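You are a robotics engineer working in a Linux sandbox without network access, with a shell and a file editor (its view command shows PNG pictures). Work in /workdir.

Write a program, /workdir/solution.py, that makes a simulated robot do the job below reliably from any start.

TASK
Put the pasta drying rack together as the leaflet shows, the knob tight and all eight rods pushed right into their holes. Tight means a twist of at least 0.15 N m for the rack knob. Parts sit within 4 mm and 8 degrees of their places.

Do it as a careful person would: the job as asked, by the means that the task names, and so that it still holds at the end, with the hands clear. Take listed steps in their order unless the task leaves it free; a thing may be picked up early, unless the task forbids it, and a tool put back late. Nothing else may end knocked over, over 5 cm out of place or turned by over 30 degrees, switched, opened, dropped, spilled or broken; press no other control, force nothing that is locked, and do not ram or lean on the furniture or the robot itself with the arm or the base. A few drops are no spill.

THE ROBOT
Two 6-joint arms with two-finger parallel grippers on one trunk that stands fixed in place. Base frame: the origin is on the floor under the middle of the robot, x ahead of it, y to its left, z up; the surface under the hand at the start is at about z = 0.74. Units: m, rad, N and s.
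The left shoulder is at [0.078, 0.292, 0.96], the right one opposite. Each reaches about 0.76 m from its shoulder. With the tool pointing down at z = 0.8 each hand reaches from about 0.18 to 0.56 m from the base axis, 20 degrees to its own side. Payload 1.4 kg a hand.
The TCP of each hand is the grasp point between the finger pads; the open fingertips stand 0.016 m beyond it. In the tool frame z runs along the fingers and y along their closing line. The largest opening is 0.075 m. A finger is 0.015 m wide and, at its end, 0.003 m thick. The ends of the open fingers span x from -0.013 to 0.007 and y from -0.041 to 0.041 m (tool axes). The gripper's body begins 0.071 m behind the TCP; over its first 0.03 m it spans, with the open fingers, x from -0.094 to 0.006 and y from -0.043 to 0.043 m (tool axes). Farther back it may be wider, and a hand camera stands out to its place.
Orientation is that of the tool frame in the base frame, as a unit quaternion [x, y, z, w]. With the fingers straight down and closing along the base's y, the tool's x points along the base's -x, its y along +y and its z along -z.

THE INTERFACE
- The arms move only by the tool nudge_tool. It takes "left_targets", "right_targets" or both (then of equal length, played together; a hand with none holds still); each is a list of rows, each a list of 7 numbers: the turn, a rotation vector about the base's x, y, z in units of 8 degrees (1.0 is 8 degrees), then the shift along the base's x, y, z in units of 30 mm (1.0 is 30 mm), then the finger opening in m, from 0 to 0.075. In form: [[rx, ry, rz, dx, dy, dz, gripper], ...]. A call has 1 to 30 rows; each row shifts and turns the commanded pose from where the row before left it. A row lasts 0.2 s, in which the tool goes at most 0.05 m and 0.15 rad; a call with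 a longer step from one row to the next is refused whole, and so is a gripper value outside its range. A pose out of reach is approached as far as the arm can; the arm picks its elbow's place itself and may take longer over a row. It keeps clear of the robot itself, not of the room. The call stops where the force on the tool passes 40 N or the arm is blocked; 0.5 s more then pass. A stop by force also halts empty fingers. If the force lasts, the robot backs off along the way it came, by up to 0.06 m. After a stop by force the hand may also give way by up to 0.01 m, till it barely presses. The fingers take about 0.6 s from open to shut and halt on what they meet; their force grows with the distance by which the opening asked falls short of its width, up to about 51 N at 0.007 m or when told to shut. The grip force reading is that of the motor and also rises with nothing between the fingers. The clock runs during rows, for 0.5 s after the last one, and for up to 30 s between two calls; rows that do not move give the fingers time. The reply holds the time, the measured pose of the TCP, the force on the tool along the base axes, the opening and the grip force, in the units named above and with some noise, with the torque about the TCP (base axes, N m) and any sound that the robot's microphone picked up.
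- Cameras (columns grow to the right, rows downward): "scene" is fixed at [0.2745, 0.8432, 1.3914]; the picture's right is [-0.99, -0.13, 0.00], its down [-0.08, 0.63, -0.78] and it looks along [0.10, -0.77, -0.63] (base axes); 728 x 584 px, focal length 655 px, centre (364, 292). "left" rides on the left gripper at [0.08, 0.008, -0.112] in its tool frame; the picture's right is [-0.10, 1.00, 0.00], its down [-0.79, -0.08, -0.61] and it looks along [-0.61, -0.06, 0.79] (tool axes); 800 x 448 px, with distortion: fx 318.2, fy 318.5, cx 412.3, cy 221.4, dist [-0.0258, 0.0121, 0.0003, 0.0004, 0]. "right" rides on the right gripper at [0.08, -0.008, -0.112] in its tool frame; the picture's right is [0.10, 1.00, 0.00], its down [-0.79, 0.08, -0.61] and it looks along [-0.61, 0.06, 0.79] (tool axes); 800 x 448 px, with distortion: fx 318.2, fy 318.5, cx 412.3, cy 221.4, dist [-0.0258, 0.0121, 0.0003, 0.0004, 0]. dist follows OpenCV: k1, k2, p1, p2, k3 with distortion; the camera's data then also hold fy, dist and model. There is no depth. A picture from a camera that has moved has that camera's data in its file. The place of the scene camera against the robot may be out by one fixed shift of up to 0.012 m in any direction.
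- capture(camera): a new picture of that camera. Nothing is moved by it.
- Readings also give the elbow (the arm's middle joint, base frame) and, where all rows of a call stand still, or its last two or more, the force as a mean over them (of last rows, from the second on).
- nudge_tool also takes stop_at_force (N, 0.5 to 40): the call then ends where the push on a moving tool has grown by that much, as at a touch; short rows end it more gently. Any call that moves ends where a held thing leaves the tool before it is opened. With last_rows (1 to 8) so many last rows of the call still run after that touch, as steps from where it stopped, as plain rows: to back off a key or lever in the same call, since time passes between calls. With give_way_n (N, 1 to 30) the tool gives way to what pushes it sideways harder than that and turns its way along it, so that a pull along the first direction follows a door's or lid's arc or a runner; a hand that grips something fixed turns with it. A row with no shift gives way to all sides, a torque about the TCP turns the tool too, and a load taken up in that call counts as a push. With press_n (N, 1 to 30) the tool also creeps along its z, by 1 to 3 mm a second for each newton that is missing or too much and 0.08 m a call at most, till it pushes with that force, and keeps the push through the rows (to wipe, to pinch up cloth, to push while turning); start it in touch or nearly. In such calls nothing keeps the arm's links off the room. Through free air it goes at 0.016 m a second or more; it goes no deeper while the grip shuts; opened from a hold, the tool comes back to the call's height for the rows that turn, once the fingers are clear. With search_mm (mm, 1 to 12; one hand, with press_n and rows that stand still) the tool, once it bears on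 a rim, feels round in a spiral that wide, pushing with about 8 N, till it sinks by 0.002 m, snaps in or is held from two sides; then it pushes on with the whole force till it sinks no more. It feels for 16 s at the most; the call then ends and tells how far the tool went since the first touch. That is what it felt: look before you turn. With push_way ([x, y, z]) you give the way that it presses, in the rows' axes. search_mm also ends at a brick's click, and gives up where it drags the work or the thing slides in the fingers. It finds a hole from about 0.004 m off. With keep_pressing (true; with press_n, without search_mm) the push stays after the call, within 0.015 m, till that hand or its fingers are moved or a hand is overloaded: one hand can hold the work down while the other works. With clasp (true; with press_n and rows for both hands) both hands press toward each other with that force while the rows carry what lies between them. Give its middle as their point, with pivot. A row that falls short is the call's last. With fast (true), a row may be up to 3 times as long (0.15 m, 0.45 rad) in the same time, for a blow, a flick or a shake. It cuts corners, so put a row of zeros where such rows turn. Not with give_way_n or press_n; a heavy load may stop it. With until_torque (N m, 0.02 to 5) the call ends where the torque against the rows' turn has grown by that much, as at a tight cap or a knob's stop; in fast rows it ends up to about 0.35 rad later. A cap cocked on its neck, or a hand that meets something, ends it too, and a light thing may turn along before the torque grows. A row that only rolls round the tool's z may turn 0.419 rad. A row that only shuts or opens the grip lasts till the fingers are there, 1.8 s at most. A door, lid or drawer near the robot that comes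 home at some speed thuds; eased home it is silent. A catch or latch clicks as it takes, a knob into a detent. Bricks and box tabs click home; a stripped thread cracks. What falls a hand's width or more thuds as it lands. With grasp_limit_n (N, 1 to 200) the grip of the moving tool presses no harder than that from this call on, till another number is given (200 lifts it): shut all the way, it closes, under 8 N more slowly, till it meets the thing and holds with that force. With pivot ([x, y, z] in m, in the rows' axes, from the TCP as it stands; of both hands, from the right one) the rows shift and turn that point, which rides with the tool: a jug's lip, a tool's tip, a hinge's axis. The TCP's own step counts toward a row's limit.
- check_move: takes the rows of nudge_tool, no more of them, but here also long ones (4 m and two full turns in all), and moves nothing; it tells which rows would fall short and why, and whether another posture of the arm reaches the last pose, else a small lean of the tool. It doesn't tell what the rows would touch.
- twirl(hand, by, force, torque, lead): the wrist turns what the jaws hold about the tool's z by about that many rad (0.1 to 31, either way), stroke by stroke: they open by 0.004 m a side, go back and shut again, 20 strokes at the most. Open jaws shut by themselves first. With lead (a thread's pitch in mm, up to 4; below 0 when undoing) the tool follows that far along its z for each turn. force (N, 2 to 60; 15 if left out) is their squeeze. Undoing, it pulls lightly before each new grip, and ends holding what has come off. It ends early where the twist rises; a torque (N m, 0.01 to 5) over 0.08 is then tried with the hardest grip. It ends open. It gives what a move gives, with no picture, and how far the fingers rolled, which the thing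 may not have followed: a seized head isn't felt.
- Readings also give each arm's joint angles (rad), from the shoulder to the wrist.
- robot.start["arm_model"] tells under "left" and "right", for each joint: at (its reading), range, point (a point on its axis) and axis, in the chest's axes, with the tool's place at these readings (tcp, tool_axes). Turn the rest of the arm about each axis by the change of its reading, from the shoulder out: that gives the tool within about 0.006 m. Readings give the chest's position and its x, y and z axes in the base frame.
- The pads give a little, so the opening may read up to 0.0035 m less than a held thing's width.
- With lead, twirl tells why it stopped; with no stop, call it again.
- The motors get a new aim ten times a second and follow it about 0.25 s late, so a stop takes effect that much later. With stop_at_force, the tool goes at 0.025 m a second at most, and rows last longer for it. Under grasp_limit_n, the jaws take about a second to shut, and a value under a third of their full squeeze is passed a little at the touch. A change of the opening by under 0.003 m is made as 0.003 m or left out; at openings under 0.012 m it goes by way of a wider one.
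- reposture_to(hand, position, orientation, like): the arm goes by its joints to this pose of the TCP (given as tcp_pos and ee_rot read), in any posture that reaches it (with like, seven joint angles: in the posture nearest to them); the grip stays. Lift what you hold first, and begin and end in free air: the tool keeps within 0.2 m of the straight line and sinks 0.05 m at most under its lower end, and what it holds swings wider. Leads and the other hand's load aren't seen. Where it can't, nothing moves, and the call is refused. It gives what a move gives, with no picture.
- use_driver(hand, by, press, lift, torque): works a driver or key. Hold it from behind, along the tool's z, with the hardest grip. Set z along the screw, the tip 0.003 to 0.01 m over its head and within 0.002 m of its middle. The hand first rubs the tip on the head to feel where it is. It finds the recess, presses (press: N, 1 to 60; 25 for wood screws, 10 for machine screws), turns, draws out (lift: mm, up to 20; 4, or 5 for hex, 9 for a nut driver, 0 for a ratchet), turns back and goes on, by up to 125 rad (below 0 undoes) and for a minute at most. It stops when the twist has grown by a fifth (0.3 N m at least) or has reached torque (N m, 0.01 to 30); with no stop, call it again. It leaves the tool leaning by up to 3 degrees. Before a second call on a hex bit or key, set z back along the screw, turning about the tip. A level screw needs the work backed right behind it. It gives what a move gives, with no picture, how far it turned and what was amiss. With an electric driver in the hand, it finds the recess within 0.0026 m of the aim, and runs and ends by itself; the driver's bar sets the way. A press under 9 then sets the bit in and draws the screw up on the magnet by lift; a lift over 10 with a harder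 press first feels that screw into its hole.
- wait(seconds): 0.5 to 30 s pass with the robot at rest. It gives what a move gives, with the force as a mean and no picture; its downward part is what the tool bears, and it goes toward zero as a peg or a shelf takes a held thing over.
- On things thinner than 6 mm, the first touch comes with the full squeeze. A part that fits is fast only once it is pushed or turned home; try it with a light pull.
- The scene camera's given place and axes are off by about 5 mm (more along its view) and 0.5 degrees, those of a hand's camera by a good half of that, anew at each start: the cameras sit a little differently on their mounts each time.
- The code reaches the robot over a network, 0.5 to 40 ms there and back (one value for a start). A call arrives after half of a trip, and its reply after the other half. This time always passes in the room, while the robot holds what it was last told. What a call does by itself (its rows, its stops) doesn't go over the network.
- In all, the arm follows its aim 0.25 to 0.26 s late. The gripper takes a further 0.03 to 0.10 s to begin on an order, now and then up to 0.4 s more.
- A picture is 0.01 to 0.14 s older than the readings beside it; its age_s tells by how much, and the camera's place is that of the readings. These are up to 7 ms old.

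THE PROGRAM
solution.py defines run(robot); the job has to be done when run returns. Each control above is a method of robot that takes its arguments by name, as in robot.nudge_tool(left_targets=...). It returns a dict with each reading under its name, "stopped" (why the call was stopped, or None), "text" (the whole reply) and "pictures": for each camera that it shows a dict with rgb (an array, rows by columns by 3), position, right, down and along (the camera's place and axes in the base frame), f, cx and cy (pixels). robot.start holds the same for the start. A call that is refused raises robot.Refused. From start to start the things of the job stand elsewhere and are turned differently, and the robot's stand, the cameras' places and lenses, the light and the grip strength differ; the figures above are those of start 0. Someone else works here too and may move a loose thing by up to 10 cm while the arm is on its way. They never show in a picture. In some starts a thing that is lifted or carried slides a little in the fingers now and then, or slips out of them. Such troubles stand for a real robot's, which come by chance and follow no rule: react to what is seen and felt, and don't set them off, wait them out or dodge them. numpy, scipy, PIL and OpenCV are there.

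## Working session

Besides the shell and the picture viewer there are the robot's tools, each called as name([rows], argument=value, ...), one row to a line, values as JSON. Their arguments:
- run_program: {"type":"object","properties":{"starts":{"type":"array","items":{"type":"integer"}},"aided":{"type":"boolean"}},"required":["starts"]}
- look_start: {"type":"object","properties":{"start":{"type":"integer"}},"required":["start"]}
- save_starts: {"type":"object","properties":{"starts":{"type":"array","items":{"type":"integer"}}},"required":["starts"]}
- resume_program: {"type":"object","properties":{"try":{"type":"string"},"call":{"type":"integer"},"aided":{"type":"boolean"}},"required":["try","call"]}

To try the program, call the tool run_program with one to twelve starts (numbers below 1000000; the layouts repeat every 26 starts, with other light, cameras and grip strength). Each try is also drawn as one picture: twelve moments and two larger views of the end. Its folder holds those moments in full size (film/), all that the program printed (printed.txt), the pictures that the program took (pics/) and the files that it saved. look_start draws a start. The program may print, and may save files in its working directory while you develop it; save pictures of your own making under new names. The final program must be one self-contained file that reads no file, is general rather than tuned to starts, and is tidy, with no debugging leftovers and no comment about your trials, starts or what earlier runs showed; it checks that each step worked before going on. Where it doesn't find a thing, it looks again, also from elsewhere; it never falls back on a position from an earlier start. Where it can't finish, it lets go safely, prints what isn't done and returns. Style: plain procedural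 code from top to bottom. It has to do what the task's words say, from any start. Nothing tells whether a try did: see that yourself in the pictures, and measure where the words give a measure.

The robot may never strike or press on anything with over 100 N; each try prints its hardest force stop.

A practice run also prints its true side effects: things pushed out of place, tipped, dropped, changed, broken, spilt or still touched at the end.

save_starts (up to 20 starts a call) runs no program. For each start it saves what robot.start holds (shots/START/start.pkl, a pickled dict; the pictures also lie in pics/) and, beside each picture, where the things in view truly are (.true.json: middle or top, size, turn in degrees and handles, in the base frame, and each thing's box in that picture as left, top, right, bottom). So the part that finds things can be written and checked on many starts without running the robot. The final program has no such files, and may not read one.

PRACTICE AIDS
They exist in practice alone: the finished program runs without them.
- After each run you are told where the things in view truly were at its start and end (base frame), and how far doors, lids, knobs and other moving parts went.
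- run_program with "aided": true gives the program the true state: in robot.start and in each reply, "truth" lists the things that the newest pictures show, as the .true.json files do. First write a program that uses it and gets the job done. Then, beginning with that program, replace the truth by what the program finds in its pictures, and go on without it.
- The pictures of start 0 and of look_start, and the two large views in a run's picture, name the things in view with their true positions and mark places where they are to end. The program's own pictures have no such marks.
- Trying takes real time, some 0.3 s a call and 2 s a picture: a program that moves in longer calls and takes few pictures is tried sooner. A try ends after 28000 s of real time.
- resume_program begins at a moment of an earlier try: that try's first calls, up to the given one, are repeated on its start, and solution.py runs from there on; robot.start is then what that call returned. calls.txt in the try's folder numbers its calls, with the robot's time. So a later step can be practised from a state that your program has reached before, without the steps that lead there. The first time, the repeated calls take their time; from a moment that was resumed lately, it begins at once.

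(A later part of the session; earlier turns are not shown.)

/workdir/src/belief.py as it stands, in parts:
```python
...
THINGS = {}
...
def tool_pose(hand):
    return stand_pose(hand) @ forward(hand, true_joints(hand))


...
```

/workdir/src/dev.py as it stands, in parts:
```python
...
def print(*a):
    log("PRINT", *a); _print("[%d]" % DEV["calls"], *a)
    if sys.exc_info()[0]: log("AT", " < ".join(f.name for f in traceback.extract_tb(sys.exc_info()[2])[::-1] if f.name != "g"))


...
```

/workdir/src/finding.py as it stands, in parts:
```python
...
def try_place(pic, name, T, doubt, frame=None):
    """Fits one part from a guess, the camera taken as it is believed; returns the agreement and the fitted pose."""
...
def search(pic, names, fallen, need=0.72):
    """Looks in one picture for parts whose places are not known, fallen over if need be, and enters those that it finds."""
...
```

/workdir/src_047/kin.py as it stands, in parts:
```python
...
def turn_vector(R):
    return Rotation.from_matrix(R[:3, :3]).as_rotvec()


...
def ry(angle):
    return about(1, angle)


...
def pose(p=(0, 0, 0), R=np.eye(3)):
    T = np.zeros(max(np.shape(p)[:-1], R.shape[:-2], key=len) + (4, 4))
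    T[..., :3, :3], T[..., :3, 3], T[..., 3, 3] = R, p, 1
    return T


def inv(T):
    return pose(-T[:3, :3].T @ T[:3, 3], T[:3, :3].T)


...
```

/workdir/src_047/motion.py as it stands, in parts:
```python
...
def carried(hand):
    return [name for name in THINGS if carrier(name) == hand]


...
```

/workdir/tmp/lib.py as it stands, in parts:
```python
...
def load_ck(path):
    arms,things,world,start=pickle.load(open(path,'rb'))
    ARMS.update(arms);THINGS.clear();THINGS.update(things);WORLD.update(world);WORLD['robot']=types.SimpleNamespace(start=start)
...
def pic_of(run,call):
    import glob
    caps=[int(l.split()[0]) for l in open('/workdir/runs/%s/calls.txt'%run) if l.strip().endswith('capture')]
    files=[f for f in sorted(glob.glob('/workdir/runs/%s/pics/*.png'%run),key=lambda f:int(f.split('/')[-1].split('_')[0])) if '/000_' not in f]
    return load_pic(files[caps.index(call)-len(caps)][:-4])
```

```bash
cd /workdir; sed -n 250,470p src/handling.py; cat src/looking.py
```

```text
    for x in (-0.06, 0.06) if name in (LOWER, UPPER) else (0,) if light or not holed else ():
        line = apply(T, [x, 0, 0]) - np.arange(0.01, 0.045, 0.002)[:, None] * back
        for point in line[box_distance(line, part_boxes(name, T)) > 0.007][:1]:
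            holds.append((dipping_poses(np.append(point[:2], top[2] - DIP), turns), 0.0, 0.0, 8 * light))
    heading, lean = np.radians(list(product(range(-24, 25, 8), range(40, 71, 3)))).T
    turns = tool_axes(ahead + heading, lean)
    square = np.abs(turns[:, :, 1] @ T[:3, :3]).max(1) > 0.98
    for short in (0.008, 0.012, 0.016, 0.023) if light else ():
        poses = backed(pose(top - 0.012 * UP, turns), short)
        holds.append((poses[square & (name == SPACER) | (short < 0.02)], 0.06, 0.0, 250 * (short - 0.008)))
    return holds


def plan_drawing(name):
    """How a part that lies too far off to be taken can be drawn in: the cost, the hand, the tool's pose in the part's frame, its opening and the way."""
    T, boxes, plans = where(name), obstacles([name]), [(np.inf,)]
    for hand, angle in product(SIDE, np.radians((0, 25, -25, 50, -50))):
        ahead = bearing(hand, T[:3, 3])
        back = -rz(ahead + angle)[:, 0]
        for (tools, opening, sink, extra), length in product(drawing_holds(name, ahead, back), (0.1, 0.07, 0.04)):
            way = length * back - sink * UP
            room = clearance(name, np.array([shifted(T, f * length * back) for f in (0.5, 1)]), boxes).min()
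            costs = hold_costs(hand, opening, tools, way, boxes) + 2 * tools[:, 2, 2] + WORLD["chance"].uniform(0, 0.7 * WORLD["failures"], len(tools))
            if room > 0 and length > 4 * sink and np.isfinite(costs).any():
                cost = costs.min() + extra + 200 * max(0.012 - room, 0) + 25 * (0.1 - length * np.cos(angle))
                plans.append((cost, hand, inv(T) @ tools[costs.argmin()], opening, way))
    return min(plans, key=lambda plan: plan[0])


def in_the_way(name):
    """The nearest loose part without which a part could be taken, or drawn in, and brought to its goal."""
    for other in sorted(set(loose()) - {name}, key=lambda other: clearance(other, where(other), part_boxes(name, where(name))))[:5]:
        job, thing = job_of(name, [other]), THINGS.pop(other)
        free = (any(np.isfinite(goal_costs(hand, name, job)).any() for hand in SIDE)
                and (can_take(name, obstacles([name])) or np.isfinite(plan_drawing(name)[0])))
        THINGS[other] = thing
        if free and can_take(other, obstacles([other])):
            return other
    raise Setback("no hand can get at the %s" % name)


# ---------------------------------------------------------------- taking, carrying and putting down

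def confirm(hand, name):
    """Measures a part from close by; the knob on the post is as well placed by the hub under it."""
    on_post = name == KNOB and name in WORLD["rack"]
    loosen(name, [0.002, 0.002, 0, 0, 0, 0.02])
    scores = look(hand, [name] + [GREEN] * on_post)
    gone = scores[0] < ABSENT and (name in RODS or on_post and not WORLD["tight"])
    if gone or max(scores) < AGREES:
        if gone or name in loose():
            forget(name)
        raise Setback("the %s is not where it was" % name)


def reach_for(hand, name, G, opening):
    """Brings the tool along its fingers to the pose G in a part's frame, after a look at the part."""
    ARMS[hand]["opening"] = opening
    travel(hand, backed(where(name) @ G, 0.055))
    confirm(hand, name)
    T = where(name) @ G
    go_straight(hand, backed(T, 0.02))
    go_straight(hand, T, 0.25)
    settle({hand: (T, np.zeros(3), allowing(0.0015, 0.0015, 0.02))})


def take_hold(hand, name, G):
    reach_for(hand, name, G, approach_opening(name))
    grip(hand, 0.0)
    if abs(ARMS[hand]["width"] - WIDTH[name] + 0.001) > 0.004:
        raise Setback("the fingers have missed the %s" % name)


def take_over(hand, name):
    """From now on a part moves with the hand, whose fingers have squared it."""
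    hand_over(name, hand)
    loosen(name, [0.001, 0.002, 0.001, 0.02, 0.02, 0.03], tool_pose(hand))


def pick(name, job):
    """Takes a part in the way that suits a job best, and lifts it clear."""
    _, hand, G, T = plan_transfer(name, job)
    stand_back(OTHER[hand])
    relabel(name, T)
    way = way_out(name)
    take_hold(hand, name, G)
    take_over(hand, name)
    go_straight(hand, shifted(tool_pose(hand), way), 0.4, way[2] == LIFT[2])
    check_hold(name)


def slipped_out(name):
    return ARMS[carrier(name)]["width"] < 0.5 * WIDTH[name]


def check_hold(name, others=(), pic=None):
    """Measures how a part lies in the fingers, along with other things; returns how well those agree with the picture."""
    hand = carrier(name)
    if slipped_out(name):
        forget(name)
        raise Setback("the %s has slipped out of the fingers" % name)
    loosen(name, [0.001, 0.0002, 0.001, 0.003, 0.01, 0.003], tool_pose(hand))
    pic = pic or picture(hand)
    scores = compare(pic, [name, *others])
    if scores[0] < 0.75 and search_in_hand(pic, name, scores[0]):
        scores = compare(pic, [name, *others])
    return scores[1:]


def search_in_hand(pic, name, score):
    """Looks for a part that may have slid or turned between the finger pads; tells whether a clearly better pose was found."""
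    tool, options = tool_pose(pic["camera"]), []
    for x, z, angle in [(0, 0, a) for a in (0, 0.15, -0.15, 0.3, -0.3)] + [(0.006, 0, 0), (-0.006, 0, 0), (0, 0.006, 0)]:
        guess = tool @ pose([x, 0, z], ry(angle)) @ THINGS[name]["T"]
        agreed, T = try_place(pic, name, guess, [0.004, 0.0004, 0.004, 0.004, 0.07, 0.004], tool)
        options.append((agreed - 0.4 * np.linalg.norm(step_between(where(name), T)[3:]), T))
    best, T = max(options, key=lambda option: option[0])
    found = best > max(score + 0.12, AGREES)
    if found:
        THINGS[name]["T"] = inv(tool) @ T
        loosen(name, [0.002, 0.0002, 0.002, 0.003, 0.03, 0.003], tool)
    return found


def carry(name, job, others=()):
    """Takes a held part to the start of the way to its goal and checks the hold; returns the goal."""
    goal = held_cost(name, job)[1]
    travel(carrier(name), tool_for(name, shifted(goal, job["way"])))
    check_hold(name, others)
    if np.isinf(held_cost(name, dict(job, goals=goal[None]))[0]):
        raise Setback("the %s has slid too far in the fingers" % name)
    return goal


def let_go(name, parent=None):
    hand = carrier(name)
    grip(hand, approach_opening(name))
    hand_over(name, parent)
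    back_off([hand], 0.055)


def set_down(name, T):
    """Puts a held part down on the table."""
    hand = carrier(name)
    stand_back(OTHER[hand])
    goal = carry(name, spot_job(name, T))
    go_straight(hand, tool_for(name, shifted(goal, 0.008 * UP)), 0.4)
    go_straight(hand, tool_for(name, shifted(goal, -0.001 * UP)), 0.2, False)
    let_go(name)
    put(name, goal, [0.005, 0.005, 0.0005 if name in RODS else 1e-4, 0.001, 0.001, 0.03])
    confirm(hand, name)


def move_aside(name, keep_off=()):
    """Puts a part where it is out of the way and well placed for its turn."""
    T = plan_detour(name, job_of(name), keep_off)[1]
    if T is None:
        raise Setback("there is no place to put the %s down" % name)
    move_to(name, T)


def move_to(name, T):
    if not carrier(name):
        pick(name, spot_job(name, T))
    if np.isfinite(held_cost(name, spot_job(name, T))[0]):
        set_down(name, T)


def draw_in(name, hand, G, opening, way):
    """Draws a part along the table with the fingertips, which pinch it if they come open."""
    stand_back(OTHER[hand])
    push = {hand: np.array([0, 0, 0 if opening or name in (SPACER, KNOB) else -2.0, 0, 0, 0])}
    reach_for(hand, name, G if opening else pose((DIP + 0.004) * where(name)[2, :3]) @ G, opening)
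    start = where(name)
    if opening:
        grip(hand, 0.0)
    else:
        follow({hand: straight_rows(hand, start @ G, 0.1)}, False, push)
    forget(name)
    follow({hand: straight_rows(hand, shifted(start @ G, way), 0.2)}, False, push)
    if opening:
        grip(hand, opening)
    else:
        go_straight(hand, shifted(start @ G, way * [1, 1, 0] + 0.025 * UP), 0.2, False)
    back_off([hand], 0.07)
    search_missing(picture(hand), True)
    if name in THINGS and np.linalg.norm((where(name) - start)[:3, 3]) < 0.012:
        raise Setback("the %s has not come along" % name)


def make_way(name):
    """Draws in a part that cannot be taken where it lies, or moves another one that hinders it."""
    cost, *drawing = (np.inf,) if can_take(name, obstacles([name])) or name in RODS + [POST] else plan_drawing(name)
    if np.isfinite(cost):
        draw_in(name, *drawing)
    else:
        move_aside(in_the_way(name), part_boxes(name, where(name), 0.06) + part_boxes(name, job_of(name)["goals"][0], 0.05))


def fetch(name):
    """Does one step towards having a part in a hand that can take it to its goal."""
    job = job_of(name)
    if carrier(name):
        return move_aside(name)
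    direct = plan_transfer(name, job)[0]
    cost, T = plan_detour(name, job) if direct > 5 else (np.inf, None)
    if min(direct, cost) > 40 or not any(np.isfinite(goal_costs(hand, name, job)).any() for hand in job["hands"]):
        make_way(name)
    elif cost + 2 < direct:
        move_to(name, T)
    else:
        pick(name, job)


def ready(name):
    """Whether a part is in a hand that can take it to its goal."""
    return bool(carrier(name)) and np.isfinite(held_cost(name, job_of(name))[0])


# ---------------------------------------------------------------- looking

OVERVIEWS = [(0.30, 0.23, 1.0, -8, 4), (0.40, 0.24, 0.98, -45, 12), (0.36, 0.30, 0.96, 22, 6), (0.44, 0.14, 0.99, -25, 22),
             (0.29, 0.15, 0.95, -55, -4), (0.33, 0.40, 0.96, -15, -2)]
AGREES, ABSENT = 0.62, 0.35


def picture(camera):
    return develop(WORLD["robot"].capture(camera=camera)["pictures"][camera], camera)


def overview_pose(hand, index):
    x, y, z, heading, lean = OVERVIEWS[index]
    return pose([x, y * SIDE[hand], z], tool_axes(np.radians(heading) * SIDE[hand], np.radians(lean)))


def search_missing(pic, fallen=False):
    """Enters the parts that are not known and that this picture shows."""
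    before = known()
    if len(WORLD["rests"]) < 2:
        search_rests(pic)
    search(pic, [name for name in missing() if name not in RODS], fallen)
    for rod in [name for name in missing() if name in RODS and len(WORLD["rests"]) == 2]:
        search(pic, [rod], fallen, 0.8)
    if len(known()) > len(before):
        measure(pic, [name for name in known() if name not in before])


def tell_bars_apart(pic, evidence):
    """From straight above the two bars look alike; slanting views show which has its notch upward.

    Adds this picture's to the evidence that they are named rightly, and swaps them where it falls below zero."""
    if LOWER in THINGS and UPPER in THINGS:
        places, poses = {name: THINGS.pop(name) for name in (LOWER, UPPER)}, {}
        for name, other in ((LOWER, UPPER), (UPPER, LOWER)):
            scores = [try_place(pic, bar, places[name]["T"], [0.002, 0.002, 0.001, 0.005, 0.005, 0.01])[0] for bar in (name, other)]
            evidence += (scores[0] - scores[1]) * (max(scores) > 0.7)
            poses[other] = places[name]["T"]
        THINGS.update(places)
        if evidence < 0:
            for name, T in poses.items():
                enter(name, T)
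    return abs(evidence)


def survey():
    """Finds the table, the leaflet and all parts, and learns how the arms and cameras truly stand."""
    pic = develop(WORLD["robot"].start["pictures"]["scene"], "scene")
    leaflets, edges, evidence = [find_leaflet(pic)], [find_table_edge(pic)], 0.0
    WORLD["leaflet"] = leaflets[0][1]
    search_missing(pic)
    for index in range(len(OVERVIEWS)):
        for hand in SIDE:
            if index > 2:
                travel(OTHER[hand], overview_pose(OTHER[hand], 0))
            travel(hand, overview_pose(hand, index))
            pic = picture(hand)
            aim_camera(pic, known())
            if sum(score > 0.75 for score in measure(pic, known()).values()) >= 2:
                search_missing(pic)
                evidence = tell_bars_apart(pic, evidence)
        pic = picture("scene")
        measure(pic, known())
        search_missing(pic)
        if index < 2:
            leaflets.append(find_leaflet(pic))
            edges.append(find_table_edge(pic))
            WORLD["leaflet"] = max(leaflets, key=lambda found: found[0])[1]
        if index >= 1 and not missing():
            break
    if missing():
        raise Setback("not found: %s" % ", ".join(missing()))
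    for rest, rods in zip(WORLD["rests"], (RODS[:4], RODS[4:])):
        rest[:2, 3] = np.mean([where(rod)[:2, 3] for rod in rods], 0)
    places = np.array([where(name)[:3, 3] for name in known()])
    WORLD["table"] = min(max(edges)[1], places[:, 0].min()), places[:, 1].min() - 0.06, places[:, 1].max() + 0.06


def compare(pic, names, others=3):
    """Measures the named things in a picture, with a few near them that steady the camera's pose; returns how well they agree."""
    eye = camera_state(pic)[0][:3, 3]
    rest = sorted(view_of(pic, [name for name in known() if name not in names]), key=lambda name: np.linalg.norm(where(name)[:3, 3] - eye))
    scores = measure(pic, list(names) + rest[:others], AGREES)
    return [scores.get(name, 0.0) for name in names]


def look(camera, names):
    return compare(picture(camera), names)


def viewing_pose(hand, point, heading, lean, distance, angle):
    """The tool's pose from which its camera sees a point at a distance, so many degrees off the fingers' direction."""
    R = tool_axes(heading, np.radians(lean))
    sight = np.array([-np.sin(np.radians(angle)), 0, np.cos(np.radians(angle))])
    return pose(point - R @ (ARMS[hand]["mount"][:3, 3] + distance * sight), R)


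def seen_from(hand, q, names, point):
    """How much of the named things' edges near a point the hand's camera would see from these joint angles."""
    now, ARMS[hand]["q"] = ARMS[hand]["q"], readings_for(hand, q)
    views = view_of(dict(WORLD["robot"].start["pictures"][hand], camera=hand), names)
    ARMS[hand]["q"] = now
    return [views[name]["weight"] @ np.exp(-np.linalg.norm(apply(where(name), views[name]["X"]) - point, axis=1) / 0.08)
            if name in views else 0.0 for name in names]


def watch(hand, names, point, coming=(), anew=False):
    """Takes a hand to where its camera has a good view of the named things near a point, across the other camera's view or, anew, its own.

    The other arm may yet go to the joint angles in coming."""
    tilts = (25, 40, 55) if point[2] < TABLE + 0.1 else (55, 70)
    views = list(product((0, 25, -25, 50, -50, 75, -75), tilts, (0.2, 0.24, 0.3, 0.38)))
    poses = np.array([viewing_pose(hand, point, bearing(hand, point) + np.radians(swing), lean, distance, 17) for swing, lean, distance in views])
    Q, room = joints_for(hand, poses)
    gap = gaps(hand, Q, OPEN, obstacles(carried(hand)), load_balls(hand), [true_joints(OTHER[hand]), *coming])
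    other_sight = unit(camera_state({"camera": hand if anew else OTHER[hand]})[0][:3, 3] - point)
    options = []
    for i in np.flatnonzero((room > 0.08) & (gap > 0.02)):
        repeat = abs(unit(apply(poses[i], ARMS[hand]["mount"][:3, 3]) - point) @ other_sight)
        options.append((4 * views[i][2] + (5 if anew else 1.5) * repeat + 0.25 * np.abs(Q[i] - ARMS[hand]["q"]).max(), i))
    if not options:
        raise Setback("the %s hand finds no place to look from" % hand)
    best = min((cost - np.log(np.add(seen_from(hand, Q[i], names, point), 1)).sum(), i) for cost, i in sorted(options)[:25])[1]
    ARMS[hand]["opening"] = ARMS[hand]["opening"] if carried(hand) else OPEN
    travel(hand, poses[best])
```

```bash
cd /workdir; cat > tmp/inhand.py <<'E'
import re,sys,glob,collections
tot=collections.Counter()
for d in sorted(glob.glob('runs/04[6-9]_*')):
    try: L=open(d+'/log.txt').read().split('\n')
    except: continue
    for i,l in enumerate(L):
        if 'search_in_hand' in l:
            m=re.search(r'see (\w+) (\w+) ([\d.]+)',L[i-1])
            if m:
                s=float(m.group(3)); found='True' in l
                tot[(m.group(2)[0] if m.group(2)[0]=='r' else m.group(2), found, s<0.35, s<0.5)]+=1
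                if s<0.5 or found: print(d[5:], L[i-1][:60], '|', l[l.index('search_in_hand')+15:][:70])
for k in sorted(tot): print(k,tot[k])
E
python3 tmp/inhand.py
```

```text
046_start17 [74 110s|334]   see left UP 0.53/0.0 LO 0.99/0.1 PO 0.83/0.1 | (np.True_, '[-33.8   0.1  24.5] [  -0.3 -154.5    0.2]')
046_start9 [114 144s|423]   see left PO 0.40/0.2 LO 0.98/0.3 UP 0.96/0. | (np.False_, '[-12.7  -0.6   4.2] [   0.  -100.    -0.8]')
046_start9 [117 151s|437]   see left PO 0.41/0.1 r1 0.84/1.4 r2 0.82/1. | (np.False_, '[-12.7  -0.5   3.8] [   0.  -100.    -0.8]')
047_start27 [254 302s|538]   see right KN 0.69/0.2 RE 0.94/0.3 SP 0.84/0 | (np.True_, '[ 2.9 -0.4  0.7] [  -0.1 -126.2    0.3]')
047_start35 [207 241s|405]   see right RE 0.33/0.0 PO 0.80/0.9 r8 0.88/0 | (np.True_, '[5.8 0.3 4.6] [  -0.3 -136.7    0. ]')
047_start48 [435 662s|1233]   see left r3 0.30/0.0 RE 0.78/1.0 PO 0.67/0 | (np.True_, '[-19.6   0.1  20.4] [  0.1 -58.3   0.1]')
047_start48 [490 737s|1342]   see left r2 0.37/0.0 GR 0.76/0.6 PO 0.74/0 | (np.True_, '[-21.2   0.   19.2] [  0.  -61.9   0.1]')
047_start50 [54 83s|177]   see right LO 0.67/2.2 GR 0.93/2.1 PO 0.87/1.7 | (np.True_, '[-37.6   2.3  25.6] [   0.6 -154.9    0.3]')
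047_start59 [49 79s|163]   see left UP 0.67/0.5 PO 0.90/0.9 LO 0.89/1.2  | (np.True_, '[-37.5   0.2  21.9] [  -0.7 -159.4   -0. ]')
048_start110 [517 783s|1517]   see left r5 0.56/0.1 PO 0.84/0.6 LO 0.96/0 | (np.True_, '[-13.9   0.2  12.7] [ -0.1 -69.9   0.1]')
048_start112 [38 56s|129]   see right SP 0.72/1.8 RE 0.89/0.8 GR 0.87/0.9 | (np.True_, '[1.4 0.8 1.2] [  -0.8 -136.3    0.6]')
048_start114 [186 229s|453]   see left SP 0.60/0.0 PO 0.84/1.0 RE 0.97/1. | (np.True_, '[0.2 0.1 3.9] [   0.6 -133.1    0.3]')
048_start116 [152 192s|373]   see left SP 0.68/0.4 GR 0.97/0.5 r8 0.45/0. | (np.True_, '[ 1.4 -0.3 -2.3] [   0.2 -137.6   -0. ]')
048_start116 [422 661s|1256]   see left r3 0.22/0.0 RE 0.50/1.4 PO 0.72/1 | (np.False_, '[-22.7   0.1  15. ] [  0.  -69.8   0.1]')
048_start116 [423 661s|1259]   see left r3 0.26/0.0 RE 0.58/0.0 PO 0.75/0 | (np.False_, '[-22.7   0.1  14.9] [  0.  -69.8   0.1]')
048_start116 [428 669s|1273]   see left r3 0.27/0.0 PO 0.83/0.2 LO 0.99/0 | (np.True_, '[-15.4   0.1  25.3] [  0.1 -44.3   0.2]')
048_start117 [434 653s|1241]   see right r8 0.19/0.0 r7 0.49/0.0 r6 0.41/ | (np.False_, '[-20.5  -0.9  14.7] [  0.2 -69.7  -0.1]')
048_start117 [440 661s|1259]   see right r8 0.30/0.0 PO 0.70/1.0 UP 0.99/ | (np.True_, '[-15.4  -0.1  21.6] [  0.3 -50.   -0. ]')
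048_start117 [594 877s|1694]   see left r1 0.31/0.0 |  | (np.True_, '[-17.5   0.3  24.7] [ -0.1 -52.7   0.2]')
048_start28 [438 705s|1386]   see right r2 0.31/0.5 r3 0.88/1.0 r1 0.83/ | (np.True_, '[-16.3  -0.   25.3] [ -0.  -53.3   0.1]')
048_start59 [438 665s|1251]   see left r3 0.56/0.0 PO 0.77/0.2 LO 0.97/0 | (np.True_, '[-19.3   0.7  14.1] [  0.1 -70.5  -0.1]')
049_start119 [84 124s|213]   see left UP 0.69/0.4 PO 0.82/0.9 r2 0.80/0.9 | (np.True_, '[-37.8   0.   21.1] [   0.6 -159.3   -0.1]')
049_start119 [232 280s|810]   see left SP 0.62/0.2 PO 0.82/0.1 RE 0.98/0. | (np.True_, '[ 1.5  0.  -1.3] [   0.5 -137.7   -0.5]')
049_start119 [245 289s|836]   see left SP 0.72/0.2 PO 0.92/0.2 RE 0.97/0. | (np.True_, '[ 1.8  0.1 -1.1] [   0.5 -136.7   -0.5]')
049_start119 [517 746s|1934]   see left r3 0.33/0.0 RE 0.48/1.3 PO 0.65/1 | (np.True_, '[-20.1   0.3  20. ] [  0.  -62.1   0.3]')
049_start120 [24 43s|125]   see left LO 0.67/0.6 UP 0.93/1.3 RE 0.93/1.3  | (np.True_, '[-26.2   0.   34.1] [   0.1 -134.3   -0. ]')
049_start133 [56 88s|172]   see left UP 0.63/1.0 LO 0.97/0.7 PO 0.82/0.9  | (np.True_, '[-31.7   0.2  28. ] [   0.  -148.6   -0.6]')
049_start135 [215 262s|797]   see right SP 0.73/0.8 LO 0.95/0.3 UP 0.93/0 | (np.True_, '[ 1.2  0.1 -2.9] [  -0.6 -138.2   -0.3]')
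049_start135 [251 306s|881]   see right GR 0.31/0.0 PO 0.75/2.7 SP 0.83/2 | (np.True_, '[6.8 0.1 7. ] [   0.2 -134.9   -0.1]')
049_start139 [222 272s|811]   see left SP 0.71/0.7 PO 0.86/1.0 RE 0.98/1. | (np.True_, '[ 1.9  0.  -3.1] [   0.3 -138.8   -0.1]')
049_start139 [604 887s|2174]   see left r1 0.25/0.0 GR 0.64/0.7 PO 0.82/0 | (np.False_, '[-22.    0.1  16. ] [ -0.  -69.4   0.1]')
049_start139 [605 887s|2178]   see left r1 0.23/0.0 GR 0.69/0.4 PO 0.83/0 | (np.False_, '[-22.    0.1  16. ] [ -0.  -69.4   0.1]')
049_start139 [610 898s|2196]   see left r1 0.21/0.0 GR 0.76/0.9 PO 0.82/0 | (np.False_, '[-20.4  -0.1  18.3] [  0.1 -68.    0.2]')
049_start139 [614 901s|2206]   see left r1 0.19/0.0 PO 0.82/0.1 LO 0.79/0 | (np.False_, '[-20.4  -0.1  18.3] [  0.1 -68.    0.2]')
('GR', False, False, False) 2
('GR', True, True, True) 1
('KN', False, False, False) 9
('KN', True, False, False) 1
('LO', True, False, False) 2
('PO', False, False, False) 41
('PO', False, False, True) 2
('RE', True, True, True) 1
('SP', False, False, False) 15
('SP', True, False, False) 7
('UP', False, False, False) 1
('UP', True, False, False) 4
('r', False, False, False) 362
('r', False, True, True) 7
('r', True, False, False) 2
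('r', True, False, True) 1
('r', True, True, True) 6
```

```bash
cd /workdir; cat tmp/lib.py; cat tmp/st.py; cat src/dev.py; sed -n 1,110p src/finding.py; ls runs/049_start139/ck | tail -30
```

```text
import pickle,json,time,sys,types
for f in ('head','kin','shapes','vision','belief','finding','motion','looking','handling','task'): exec(compile(open(f'/workdir/src/{f}.py').read(),f,'exec'))
np.set_printoptions(precision=3,suppress=True,linewidth=200)
def true_pose(t):
    y=np.radians(t['yaw'])
    if t['name']=='rack post': R=rz(y)@rx(-np.pi/2)
    elif t['name']=='drying rod': R=rz(y)@ry(np.pi/2)
    else: R=rz(y)
    return pose(t['centre'],R)
def draw(pic,Ss,sc=1):
    im=cv2.resize(pic['rgb'],None,fx=sc,fy=sc,interpolation=cv2.INTER_CUBIC)
    for S in Ss:
        for i,(u,v) in enumerate(S['uv']):
            cv2.circle(im,(int(round(((u+.5)*sc-.5)*4)),int(round(((v+.5)*sc-.5)*4))),3,(0,255,255),-1,cv2.LINE_AA,2)
    return im
def save(f,im): cv2.imwrite('/workdir/tmp/'+f,im[...,::-1])
def load_truth(s):
    st=pickle.load(open(f'/workdir/shots/{s}/start.pkl','rb'));begin(types.SimpleNamespace(start=st))
    TR={}
    for c in('scene','left','right'):
        for t in json.load(open(f'/workdir/shots/{s}/pics/000_{c}.true.json'))['things']: TR[(t['name'],tuple(t['centre']))]=t
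    for t in TR.values():
        if t['name'] in SHAPES: enter(t['name'],true_pose(t))
    for side in (1,-1):
        rods=[t for t in TR.values() if t['name']=='drying rod' and t['centre'][1]*side>0]
        assert len(rods)==4
        rest=pose([*np.mean([t['centre'] for t in rods],0)[:2],TABLE],rz(np.radians(rods[0]['yaw'])))
        for rod,o in zip(RODS[4*len(WORLD['rests']):],ROD_ROW): enter(rod,rest@pose([0,o,ROD_ON_REST],ry(np.pi/2)))
        WORLD['rests'].append(rest)
    return st,TR
def load_ck(path):
    arms,things,world,start=pickle.load(open(path,'rb'))
    ARMS.update(arms);THINGS.clear();THINGS.update(things);WORLD.update(world);WORLD['robot']=types.SimpleNamespace(start=start)
def load_pic(f):
    p=json.load(open(f+'.json')); p['rgb']=cv2.imread(f+'.png')[...,::-1].copy()
    return develop(p,f.split('_')[-1])
def free_fit(p,camera,C0=None,doubt=(.006,.02)):
    """true camera pose for a picture with things fixed"""
    saved=snapshot(); P=WORLD['P']; 
    if C0 is not None:
        M=inv(ARMS[camera]['mount'])@inv(tool_pose(camera))@C0
        e=ARMS[camera]['errors'].copy(); e[MOUNT]=np.concatenate([M[:3,3],turn_vector(M)]); ARMS[camera]['errors']=e
    pic=develop(p,camera); i=np.arange(SIZE)[SLOT[camera]][MOUNT]
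    for k in range(2):
        WORLD['P']=np.zeros((SIZE,SIZE)); WORLD['P'][i,i]=np.array([doubt[0]]*3+[doubt[1]]*3)**2
        sc,_=fit_picture(pic,[n for n in THINGS if n in SHAPES and n not in RODS])
    C=camera_state(pic)[0]; restore(saved); WORLD['P']=P
    return C,sc
def pic_of(run,call):
    import glob
    caps=[int(l.split()[0]) for l in open('/workdir/runs/%s/calls.txt'%run) if l.strip().endswith('capture')]
    files=[f for f in sorted(glob.glob('/workdir/runs/%s/pics/*.png'%run),key=lambda f:int(f.split('/')[-1].split('_')[0])) if '/000_' not in f]
    return load_pic(files[caps.index(call)-len(caps)][:-4])
exec(open('/workdir/tmp/slit.py').read().split("def tile")[0])
_ma=measure_arc
def one(run,call):
    global picture
    load_ck('/workdir/runs/%s/ck/%03d_m.pkl'%(run,call))
    pic=pic_of(run,call); hand=pic['camera']
    if not carried(hand): return
    rod=carried(hand)[0]; hole=WORLD['pair'][hand]
    picture=lambda c:pic
    notes=[]
    def ma(pic,name,*a):
        b=tip_in(rod,hole); _ma(pic,name,*a); notes.append('%s %s'%(name[:3],(1e3*(tip_in(rod,hole)-b)).round(1)))
    globals()['measure_arc']=ma
    t=time.time(); s=sight_tip(rod,hole)
    D=doubt_between(rod,hole[0],mouth_of(hole)[:3,3])[:3,:3]; R=mouth_of(hole)[:3,:3]
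    print(run,call,hand[0],'%.2f'%s,'tip',(1e3*tip_in(rod,hole)).round(1),notes,'sd',(1e3*np.sqrt(np.diag(R.T@D@R))).round(1),'%.1fs'%(time.time()-t))
for a in sys.argv[1:]:
    run,k=a.split(':')
    for c,h in pushes(run)[int(k)][:6]: one(run,c)


# ================================================================ development only
import pickle, time, os, sys, json, traceback
np.set_printoptions(precision=2, suppress=True, linewidth=200)
DEV = {"calls": 0, "t": 0.0, "pics": 0, "log": None, "t0": time.time()}
SHORT = {LOWER: "LO", UPPER: "UP", POST: "PO", RED: "RE", SPACER: "SP", GREEN: "GR", KNOB: "KN", **{r: "r%d" % (i + 1) for i, r in enumerate(RODS)}}


def log(*a):
    if DEV["log"] is None:
        DEV["log"] = open("log.txt", "w")
    DEV["log"].write("[%d %.0fs|%.0f] " % (DEV["calls"], DEV["t"], time.time() - DEV["t0"]) + " ".join(map(str, a)) + "\n"); DEV["log"].flush()


_print = print
def print(*a):
    log("PRINT", *a); _print("[%d]" % DEV["calls"], *a)
    if sys.exc_info()[0]: log("AT", " < ".join(f.name for f in traceback.extract_tb(sys.exc_info()[2])[::-1] if f.name != "g"))


def show(T):
    return "%s %s" % ((T[:3, 3] * 1e3).round(1), np.degrees(turn_vector(T)).round(1))


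class Counted:
    def __init__(self, robot):
        self.robot, self.start, self.Refused = robot, robot.start, robot.Refused

    def __getattr__(self, name):
        def call(**kw):
            reply = getattr(self.robot, name)(**kw)
            DEV["calls"] += 1
            DEV["t"] = reply.get("t", DEV["t"])
            DEV["reply"] = reply
            if "truth" in reply:
                DEV["truth"] = reply["truth"]
                if name == "capture":
                    open("truth.jsonl", "a").write(json.dumps([DEV["calls"], reply["truth"]]) + "\n")
            if reply.get("stopped"):
                log("STOPPED", name, reply["stopped"])
            extra = [l for l in reply["text"].split("\n") if not l.startswith(("t:", "left_", "right_", "chest", "left joints", "right joints"))]
            if extra and name != "capture":
                log("TEXT", name, " | ".join(extra)[:400])
            return reply
        return call


def overlay(pic, names, tag):
    im = cv2.resize(pic["rgb"], None, fx=1.5, fy=1.5, interpolation=cv2.INTER_CUBIC)
    for S in view_of(pic, names).values():
        for u, v in S["uv"]:
            cv2.circle(im, (int(round((u * 1.5 + .25) * 4)), int(round((v * 1.5 + .25) * 4))), 4, (0, 255, 255), -1, cv2.LINE_AA, 2)
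    os.makedirs("ov", exist_ok=True)
    cv2.imwrite("ov/%03d_%s%s.jpg" % (DEV["calls"], pic["camera"], tag), im[..., ::-1], [cv2.IMWRITE_JPEG_QUALITY, 85])


def checkpoint(tag=""):
    os.makedirs("ck", exist_ok=True)
    start = {"pictures": {c: {k: (v if k != "rgb" else np.zeros(v.shape[:2] + (0,))) for k, v in p.items()} for c, p in WORLD["robot"].start["pictures"].items()}}
    pickle.dump((ARMS, THINGS, {k: v for k, v in WORLD.items() if k != "robot"}, start), open("ck/%03d%s.pkl" % (DEV["calls"], tag), "wb"))


def resume(robot, path):
    arms, things, world, start = pickle.load(open(path, "rb"))
    begin(robot) if "left" in robot.start.get("pictures", {}) else None
    ARMS.update(arms); THINGS.clear(); THINGS.update(things); WORLD.update(world)
    WORLD["robot"] = robot
    robot.start = start
    DEV["calls"] = int(os.path.basename(path).split("_")[0].split(".")[0])


def held_note():
    out = []
    for hand in SIDE:
        for n in carried(hand):
            if n in SEAT and SEAT[n][0] in WORLD["rack"] and off_seat(n)[0] < 0.02:
                s = step_between(nearest_turn(n, seat(n)), where(n))
                out.append("%s %s %s" % (SHORT[n], (1e3 * s[:3]).round(1), np.degrees(s[3:]).round(1)))
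            if n in RODS and hand in WORLD["pair"] and np.linalg.norm(tip_in(n, WORLD["pair"][hand])) < 0.04:
                out.append("%s %s" % (SHORT[n], (1e3 * tip_in(n, WORLD["pair"][hand])).round(1)))
    return " ".join(out)


_measure = measure
def measure(pic, names, need=0.62):
    if not os.path.exists("ck/%03d_m.pkl" % DEV["calls"]): checkpoint("_m")
    before = {n: inv(camera_state(pic)[0]) @ where(n) for n in names}
    scores = _measure(pic, names, need)
    C = inv(camera_state(pic)[0])
    log("  see", pic["camera"], " ".join("%s %.2f/%.1f" % (SHORT[n], s, 1e3 * np.linalg.norm((C @ where(n) - before[n])[:3, 3])) for n, s in scores.items()), "|", held_note())
    overlay(pic, known(), "")
    return scores


_follow = follow
def follow(paths, free=True, pushes=None, fingers_first=False, **options):
    if time.time() - DEV["t0"] > DEV.get("limit", 3500) + 100:
        log("ABORT"); raise Abort()
    reply = _follow(paths, free, pushes, fingers_first, **options)
    if not free or held_note():
        log("  move", *["%s miss %s F%s M%.2f w%.1f" % (h, (1e3 * (tool_pose(h) - stand_pose(h) @ forward(h, Q[-1]))[:3, 3]).round(1), reply[h + "_wrist_force"], reply[h + "_moment"][2], 1e3 * ARMS[h]["width"]) for h, Q in paths.items()], "|", held_note())
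    return reply


def brief(a):
    if isinstance(a, str): return SHORT.get(a, a)
    if isinstance(a, np.ndarray) and a.shape == (4, 4): return show(a)
    if isinstance(a, (float, bool, tuple)) or isinstance(a, np.ndarray) and a.size <= 6: return str(a)
    return ""


def logged(name, after=None):
    f = globals()[name]
    def g(*a, **k):
        if not after: log(name.upper(), *map(brief, a))
        r = f(*a, **k)
        if after: log(" ", name, after(r, *a))
        return r
    globals()[name] = g


for _n in "survey pick take_hold set_down move_aside draw_in make_way fit_on tighten turn_rack push_pair retake_rod inspect get_clear join_rack forget give_up".split(): logged(_n)
logged("choose_site", lambda r: show(WORLD["site"]) + str(WORLD["table"]) + "".join("\n    %s trim %s off %s" % (h, 1e3 * ARMS[h]["errors"][TRIM], 1e3 * ARMS[h]["errors"][OFFSET]) for h in SIDE))
logged("sight_tip", lambda r, rod, hole: "%s %.2f %s" % (SHORT[rod], r, (1e3 * tip_in(rod, hole)).round(1)))
logged("check_knob", lambda r, h: round(r * 1e3, 1))
logged("search_in_hand", lambda r, p, n, s: (r, show(THINGS[n]["T"])))
def rod_report():
    out = []
    for hole, rod in WORLD["holes"].items():
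        t = [x["centre"] for x in DEV.get("truth", []) if x["name"] == "drying rod"]
        hub = [x["centre"] for x in DEV.get("truth", []) if x["name"] == hole[0]]
        s = "%s %.1f off %.1f" % (SHORT[rod], 1e3 * tip_in(rod, hole)[2], 1e3 * np.linalg.norm((where(rod) - hole_pose(hole, HOLE_DEPTH))[:3, 3]))
        if t and hub:
            d = np.array(min(t, key=lambda c: np.linalg.norm(c - where(rod)[:3, 3]))) - hub[0]
            s += " (true r %.1f z %.0f)" % (1e3 * np.hypot(d[0], d[1]), 1e3 * d[2])
        out.append(s)
    return " | ".join(out)
logged("check_rods", lambda r, rods: rod_report())
logged("relocate_rack", lambda r, p, poses: (r, len(poses), show(where(LOWER))))
logged("seated", lambda r, n: (SHORT[n], r, np.round(np.multiply(off_seat(n), [1e3, 1e3, 57]), 1).tolist()))
logged("enter", lambda r, n, T: SHORT[n] + " " + show(T))
logged("grip", lambda r, h, o: "%s %.1f" % (h, 1e3 * ARMS[h]["width"]))

class Abort(Exception): pass


_next_step = next_step
def next_step():
    checkpoint(); log("STEP")
    if time.time() - DEV["t0"] > DEV.get("limit", 3500) or WORLD["failures"] > DEV.get("fails", 4):
        log("ABORT"); raise Abort()
    _next_step()


def run(robot):
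    robot = Counted(robot)
    try:
        DEV["t0"] = time.time()
        if RESUME: resume(robot, "/workdir/runs/" + [r for r in RESUME.replace("/workdir/runs/", "").split(",") if r.split("/")[0].split("_")[1] == os.getcwd().split("_")[-1]][0])
        else: begin(robot)
        work(robot)
        log("END"); checkpoint()
        if "truth" in DEV: picture("scene")
    except Abort:
        if "truth" in DEV: picture("scene")
    except Exception:
        log(traceback.format_exc()); raise


# ---------------------------------------------------------------- finding things on the table

CELL = 0.002
FIELD_X, FIELD_Y = np.arange(0.16, 0.92, CELL), np.arange(-0.68, 0.68, CELL)
ROD_ON_REST, ROD_ROW = 0.019, (-0.0635, -0.0212, 0.0212, 0.0635)


def lying(name):
    """The ways in which a part lies about, the usual one first: height of its middle, its turn, half length and width, and yaw symmetry."""
    if name in (LOWER, UPPER):
        return [(0.014, np.eye(3), 0.118, 0.02, np.pi)]
    if name == POST:
        return [(0.013, ry(np.pi / 2), 0.128, 0.012, 2 * np.pi)]
    if name in (RED, GREEN):
        return [(0.012, np.eye(3), HUB_HALF, HUB_HALF, np.pi / 2), (HUB_HALF, rx(np.pi / 2), HUB_HALF, 0.014, np.pi)]
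    if name == SPACER:
        return [(0.017, np.eye(3), 0.015, 0.015, np.pi / 2), (0.014, ry(np.pi / 2), 0.017, 0.014, np.pi)]
    if name == KNOB:
        return [(0.016, np.eye(3), 0.015, 0.015, 0.0), (0.0155, ry(np.pi / 2 - 0.09), 0.016, 0.015, 2 * np.pi)]
    return [(height, ry(np.pi / 2), ROD_HALF, 0.005, np.pi) for height in (ROD_ON_REST, 0.005)]


def top_view(pic, colour, height):
    """A colour map laid on a level plane; rows run along the base's x, columns along its y."""
    x, y = np.meshgrid(FIELD_X, FIELD_Y, indexing="ij")
    P = apply(inv(camera_state(pic)[0]), np.dstack([x, y, np.full_like(x, TABLE + height)]))
    uv = project(pic, P)
    return lookup(pic["maps"][colour], uv) * in_frame(pic, P, uv, 1).astype(np.float32)


def likely_places(pic, name, way, count, row=(0.0,)):
    """The places (x, y, yaw) where a patch of the part's colour and size lies, or a row of such patches side by side."""
    height, _, length, width, period = way
    image = top_view(pic, SHAPES[name]["colour"], height)
    if name in (SPACER, KNOB):
        surround = 0.7 * image + 0.5 * (1 - top_view(pic, "table", height))
    else:
        surround = image
    cells = int((np.hypot(length, max(row)) + 0.035) / CELL)
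    x, y = CELL * np.mgrid[-cells:cells + 1, -cells:cells + 1]
    yaws = np.arange(0, min(period, np.pi) - 0.01, min(0.26, 0.8 * width / length + 0.02)) if period else [0.0]
    scores = []
    for yaw in yaws:
        across = np.min([np.abs(y * np.cos(yaw) - x * np.sin(yaw) - offset) for offset in row], 0)
        beyond = np.maximum(np.abs(x * np.cos(yaw) + y * np.sin(yaw)) - length, across - width)
        inner, outer = (beyond < 0).astype(np.float32), ((beyond > 0.6 * width) & (beyond < 0.6 * width + 0.012)).astype(np.float32)
        scores.append(cv2.filter2D(image, -1, inner / inner.sum()) - cv2.filter2D(surround, -1, outer / outer.sum()))
    best, turn_index = np.max(scores, 0), np.argmax(scores, 0)
    x, y = np.meshgrid(FIELD_X, FIELD_Y, indexing="ij")
    places = []
    while len(places) < count and best.max() > 0.2:
        i, j = np.unravel_index(best.argmax(), best.shape)
        yaw, dx, dy = yaws[turn_index[i, j]], x - FIELD_X[i], y - FIELD_Y[j]
        places.append((FIELD_X[i], FIELD_Y[j], yaw))
        best[(np.abs(dx * np.cos(yaw) + dy * np.sin(yaw)) < length + 0.02) & (np.abs(dy * np.cos(yaw) - dx * np.sin(yaw)) < width + 0.012)] = 0
    return places


def overlaps(name, T):
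    """The known parts in whose room a part at T would lie."""
    balls = SHAPES[name]["balls"]
    centres = apply(T, balls[:, :3])
    return [other for other in THINGS if other in SHAPES and other != name
            and (box_distance(centres, part_boxes(other, where(other))) < 0.3 * balls[:, 3]).mean() > 0.15]


def try_place(pic, name, T, doubt, frame=None):
    """Fits one part from a guess, the camera taken as it is believed; returns the agreement and the fitted pose."""
    P, before = WORLD["P"], THINGS.get(name)
    WORLD["P"] = np.zeros((SIZE, SIZE))
    put(name, T, np.zeros(6))
    loosen(name, doubt, frame)
    score = fit_picture(pic, [name])[0].get(name, 0.0)
    T = where(name)
    S = view_of(pic, [name]).get(name)
    whole = outline(SHAPES[name], apply(inv(T), camera_state(pic)[0][:3, 3]))[0]
    WORLD["P"] = P
    del THINGS[name]
    if before:
        THINGS[name] = before
    return (score * min(1.0, len(S["X"]) / len(whole) / 0.55) if S else 0.0), T


def misleading(pic, name, T):
    """Whether a place shows a part's colour anyway: the floor beyond the table's edge, or a known part high up in front of it."""
    C = camera_state(pic)[0]
    raised = [SHAPES[other]["solids"] @ inv(where(other)) @ C for other in known() if other != name and where(other)[2, 3] > TABLE + 0.05]
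    covered = raised and behind_solids(apply(inv(C) @ T, SHAPES[name]["balls"][:, :3]), np.vstack(raised), 0.007).mean() > 0.5
    return T[0, 3] < WORLD["table"][0] - 0.01 or covered


def suits_rests(name, T):
    """The rests are brown wood too: the knob is not looked for on one, nor a rod along a ridge. A rod lies high only on a rest."""
    on_rests = [inv(rest) @ T for rest in WORLD["rests"]]
    on_rests = [L for L in on_rests if (np.abs(L[:2, 3]) < np.add([0.06, 0.09], 0.01 * (name == KNOB))).all()]
    if name in RODS and len(WORLD["rests"]) == 2:
        along_ridge = any(abs(L[0, 2]) < 0.5 and abs(L[0, 3]) > 0.03 for L in on_rests)
        return bool(on_rests) == (T[2, 3] > TABLE + 0.012) and not along_ridge
    return name != KNOB or not on_rests


def try_lying(pic, name, way, x, y, yaw):
    """Fits a part that lies in the given way near a place; returns the agreement and the pose."""
    T = pose([x, y, TABLE + way[0]], rz(yaw) @ way[1])
    if overlaps(name, T) or misleading(pic, name, T) or not suits_rests(name, T):
        return 0.0, T
    score, T = try_place(pic, name, T, [0.006, 0.006, 0.001, 0.005, 0.005, 0.04 + 0.002 / way[2]])
    return score, pose([T[0, 3], T[1, 3], TABLE + way[0]], rz(yaw_of(T[:3, :3] @ way[1].T)) @ way[1])
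611_m.pkl
614_m.pkl
615_m.pkl
628_m.pkl
629_m.pkl
630_m.pkl
633_m.pkl
636_m.pkl
639_m.pkl
642_m.pkl
643_m.pkl
644.pkl
644_m.pkl
645_m.pkl
648_m.pkl
653.pkl
653_m.pkl
654_m.pkl
656_m.pkl
657_m.pkl
659_m.pkl
665_m.pkl
668_m.pkl
680_m.pkl
681.pkl
681_m.pkl
682_m.pkl
685_m.pkl
688_m.pkl
689.pkl
```

```bash
cd /workdir; cat > tmp/pv.py <<'E'
exec(open('/workdir/tmp/lib.py').read())
for run,call in [('049_start139',604),('049_start139',610),('049_start139',614),('048_start116',422),('048_start116',423),('048_start117',434),('049_start139',607),('049_start139',615),('049_start139',656)]:
    load_ck('/workdir/runs/%s/ck/%03d_m.pkl'%(run,call))
    pic=pic_of(run,call); hand=pic['camera']; rod=carried(hand)[0]
    tool=tool_pose(hand); out=[]
    t=time.time()
    for a in np.arange(-0.45,1.1,0.1):
        guess=tool@pose([0,0,0],ry(a))@THINGS[rod]['T']
        s,T=try_place(pic,rod,guess,[0.004,0.0004,0.004,0.004,0.07,0.004],tool)
        L=inv(tool)@T
        out.append('%.2f:%.2f(%.0f)'%(a,s,np.degrees(turn_vector(L)[1])))
    print(run,call,' '.join(out),'%.1fs'%(time.time()-t))
E
OMP_NUM_THREADS=1 python3 tmp/pv.py
```

```text
049_start139 604 -0.45:0.17(-96) -0.35:0.14(-89) -0.25:0.17(-82) -0.15:0.19(-77) -0.05:0.25(-70) 0.05:0.28(-67) 0.15:0.27(-62) 0.25:0.28(-59) 0.35:0.30(-46) 0.45:0.61(-40) 0.55:0.62(-40) 0.65:0.83(-34) 0.75:0.32(-23) 0.85:0.29(-19) 0.95:0.31(-15) 1.05:0.21(-7) 1.0s
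049_start139 610 -0.45:0.13(-95) -0.35:0.12(-88) -0.25:0.20(-80) -0.15:0.22(-75) -0.05:0.22(-70) 0.05:0.25(-63) 0.15:0.24(-60) 0.25:0.23(-57) 0.35:0.33(-44) 0.45:0.85(-34) 0.55:0.85(-34) 0.65:0.84(-34) 0.75:0.79(-29) 0.85:0.25(-21) 0.95:0.31(-14) 1.05:0.21(-3) 0.9s
049_start139 614 -0.45:0.21(-95) -0.35:0.25(-92) -0.25:0.22(-81) -0.15:0.21(-76) -0.05:0.18(-72) 0.05:0.19(-66) 0.15:0.20(-61) 0.25:0.28(-51) 0.35:0.33(-44) 0.45:0.85(-34) 0.55:0.78(-34) 0.65:0.78(-34) 0.75:0.79(-27) 0.85:0.20(-21) 0.95:0.23(-15) 1.05:0.20(-5) 0.9s
048_start116 422 -0.45:0.17(-95) -0.35:0.18(-89) -0.25:0.22(-82) -0.15:0.26(-74) -0.05:0.27(-70) 0.05:0.39(-62) 0.15:0.39(-60) 0.25:0.38(-58) 0.35:0.69(-47) 0.45:0.78(-44) 0.55:0.78(-44) 0.65:0.60(-31) 0.75:0.43(-23) 0.85:0.29(-17) 0.95:0.24(-13) 1.05:0.24(-12) 0.9s
048_start116 423 -0.45:0.15(-96) -0.35:0.17(-89) -0.25:0.17(-83) -0.15:0.20(-77) -0.05:0.32(-70) 0.05:0.39(-63) 0.15:0.38(-60) 0.25:0.40(-55) 0.35:0.70(-47) 0.45:0.78(-44) 0.55:0.78(-44) 0.65:0.61(-31) 0.75:0.47(-23) 0.85:0.27(-17) 0.95:0.27(-13) 1.05:0.27(-10) 1.0s
048_start117 434 -0.45:0.16(-96) -0.35:0.17(-89) -0.25:0.17(-84) -0.15:0.19(-76) -0.05:0.23(-70) 0.05:0.56(-55) 0.15:0.75(-51) 0.25:0.75(-51) 0.35:0.75(-51) 0.45:0.75(-50) 0.55:0.75(-50) 0.65:0.63(-36) 0.75:0.71(-32) 0.85:0.37(-22) 0.95:0.32(-17) 1.05:0.30(-14) 0.9s
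049_start139 607 -0.45:0.31(-97) -0.35:0.32(-89) -0.25:0.45(-79) -0.15:0.87(-70) -0.05:0.86(-70) 0.05:0.86(-70) 0.15:0.86(-69) 0.25:0.83(-68) 0.35:0.48(-61) 0.45:0.48(-41) 0.55:0.62(-39) 0.65:0.74(-32) 0.75:0.36(-25) 0.85:0.45(-18) 0.95:0.48(-12) 1.05:0.51(-6) 1.0s
049_start139 615 -0.45:0.36(-96) -0.35:0.42(-89) -0.25:0.50(-74) -0.15:0.68(-70) -0.05:0.88(-70) 0.05:0.89(-70) 0.15:0.89(-70) 0.25:0.87(-68) 0.35:0.56(-63) 0.45:0.54(-41) 0.55:0.56(-41) 0.65:0.52(-35) 0.75:0.44(-24) 0.85:0.51(-17) 0.95:0.54(-13) 1.05:0.54(-4) 1.0s
049_start139 656 -0.45:0.32(-94) -0.35:0.33(-92) -0.25:0.85(-70) -0.15:0.86(-70) -0.05:0.85(-70) 0.05:0.85(-69) 0.15:0.84(-69) 0.25:0.73(-67) 0.35:0.56(-65) 0.45:0.43(-49) 0.55:0.47(-46) 0.65:0.44(-36) 0.75:0.37(-26) 0.85:0.37(-17) 0.95:0.35(-10) 1.05:0.32(-5) 0.9s
```

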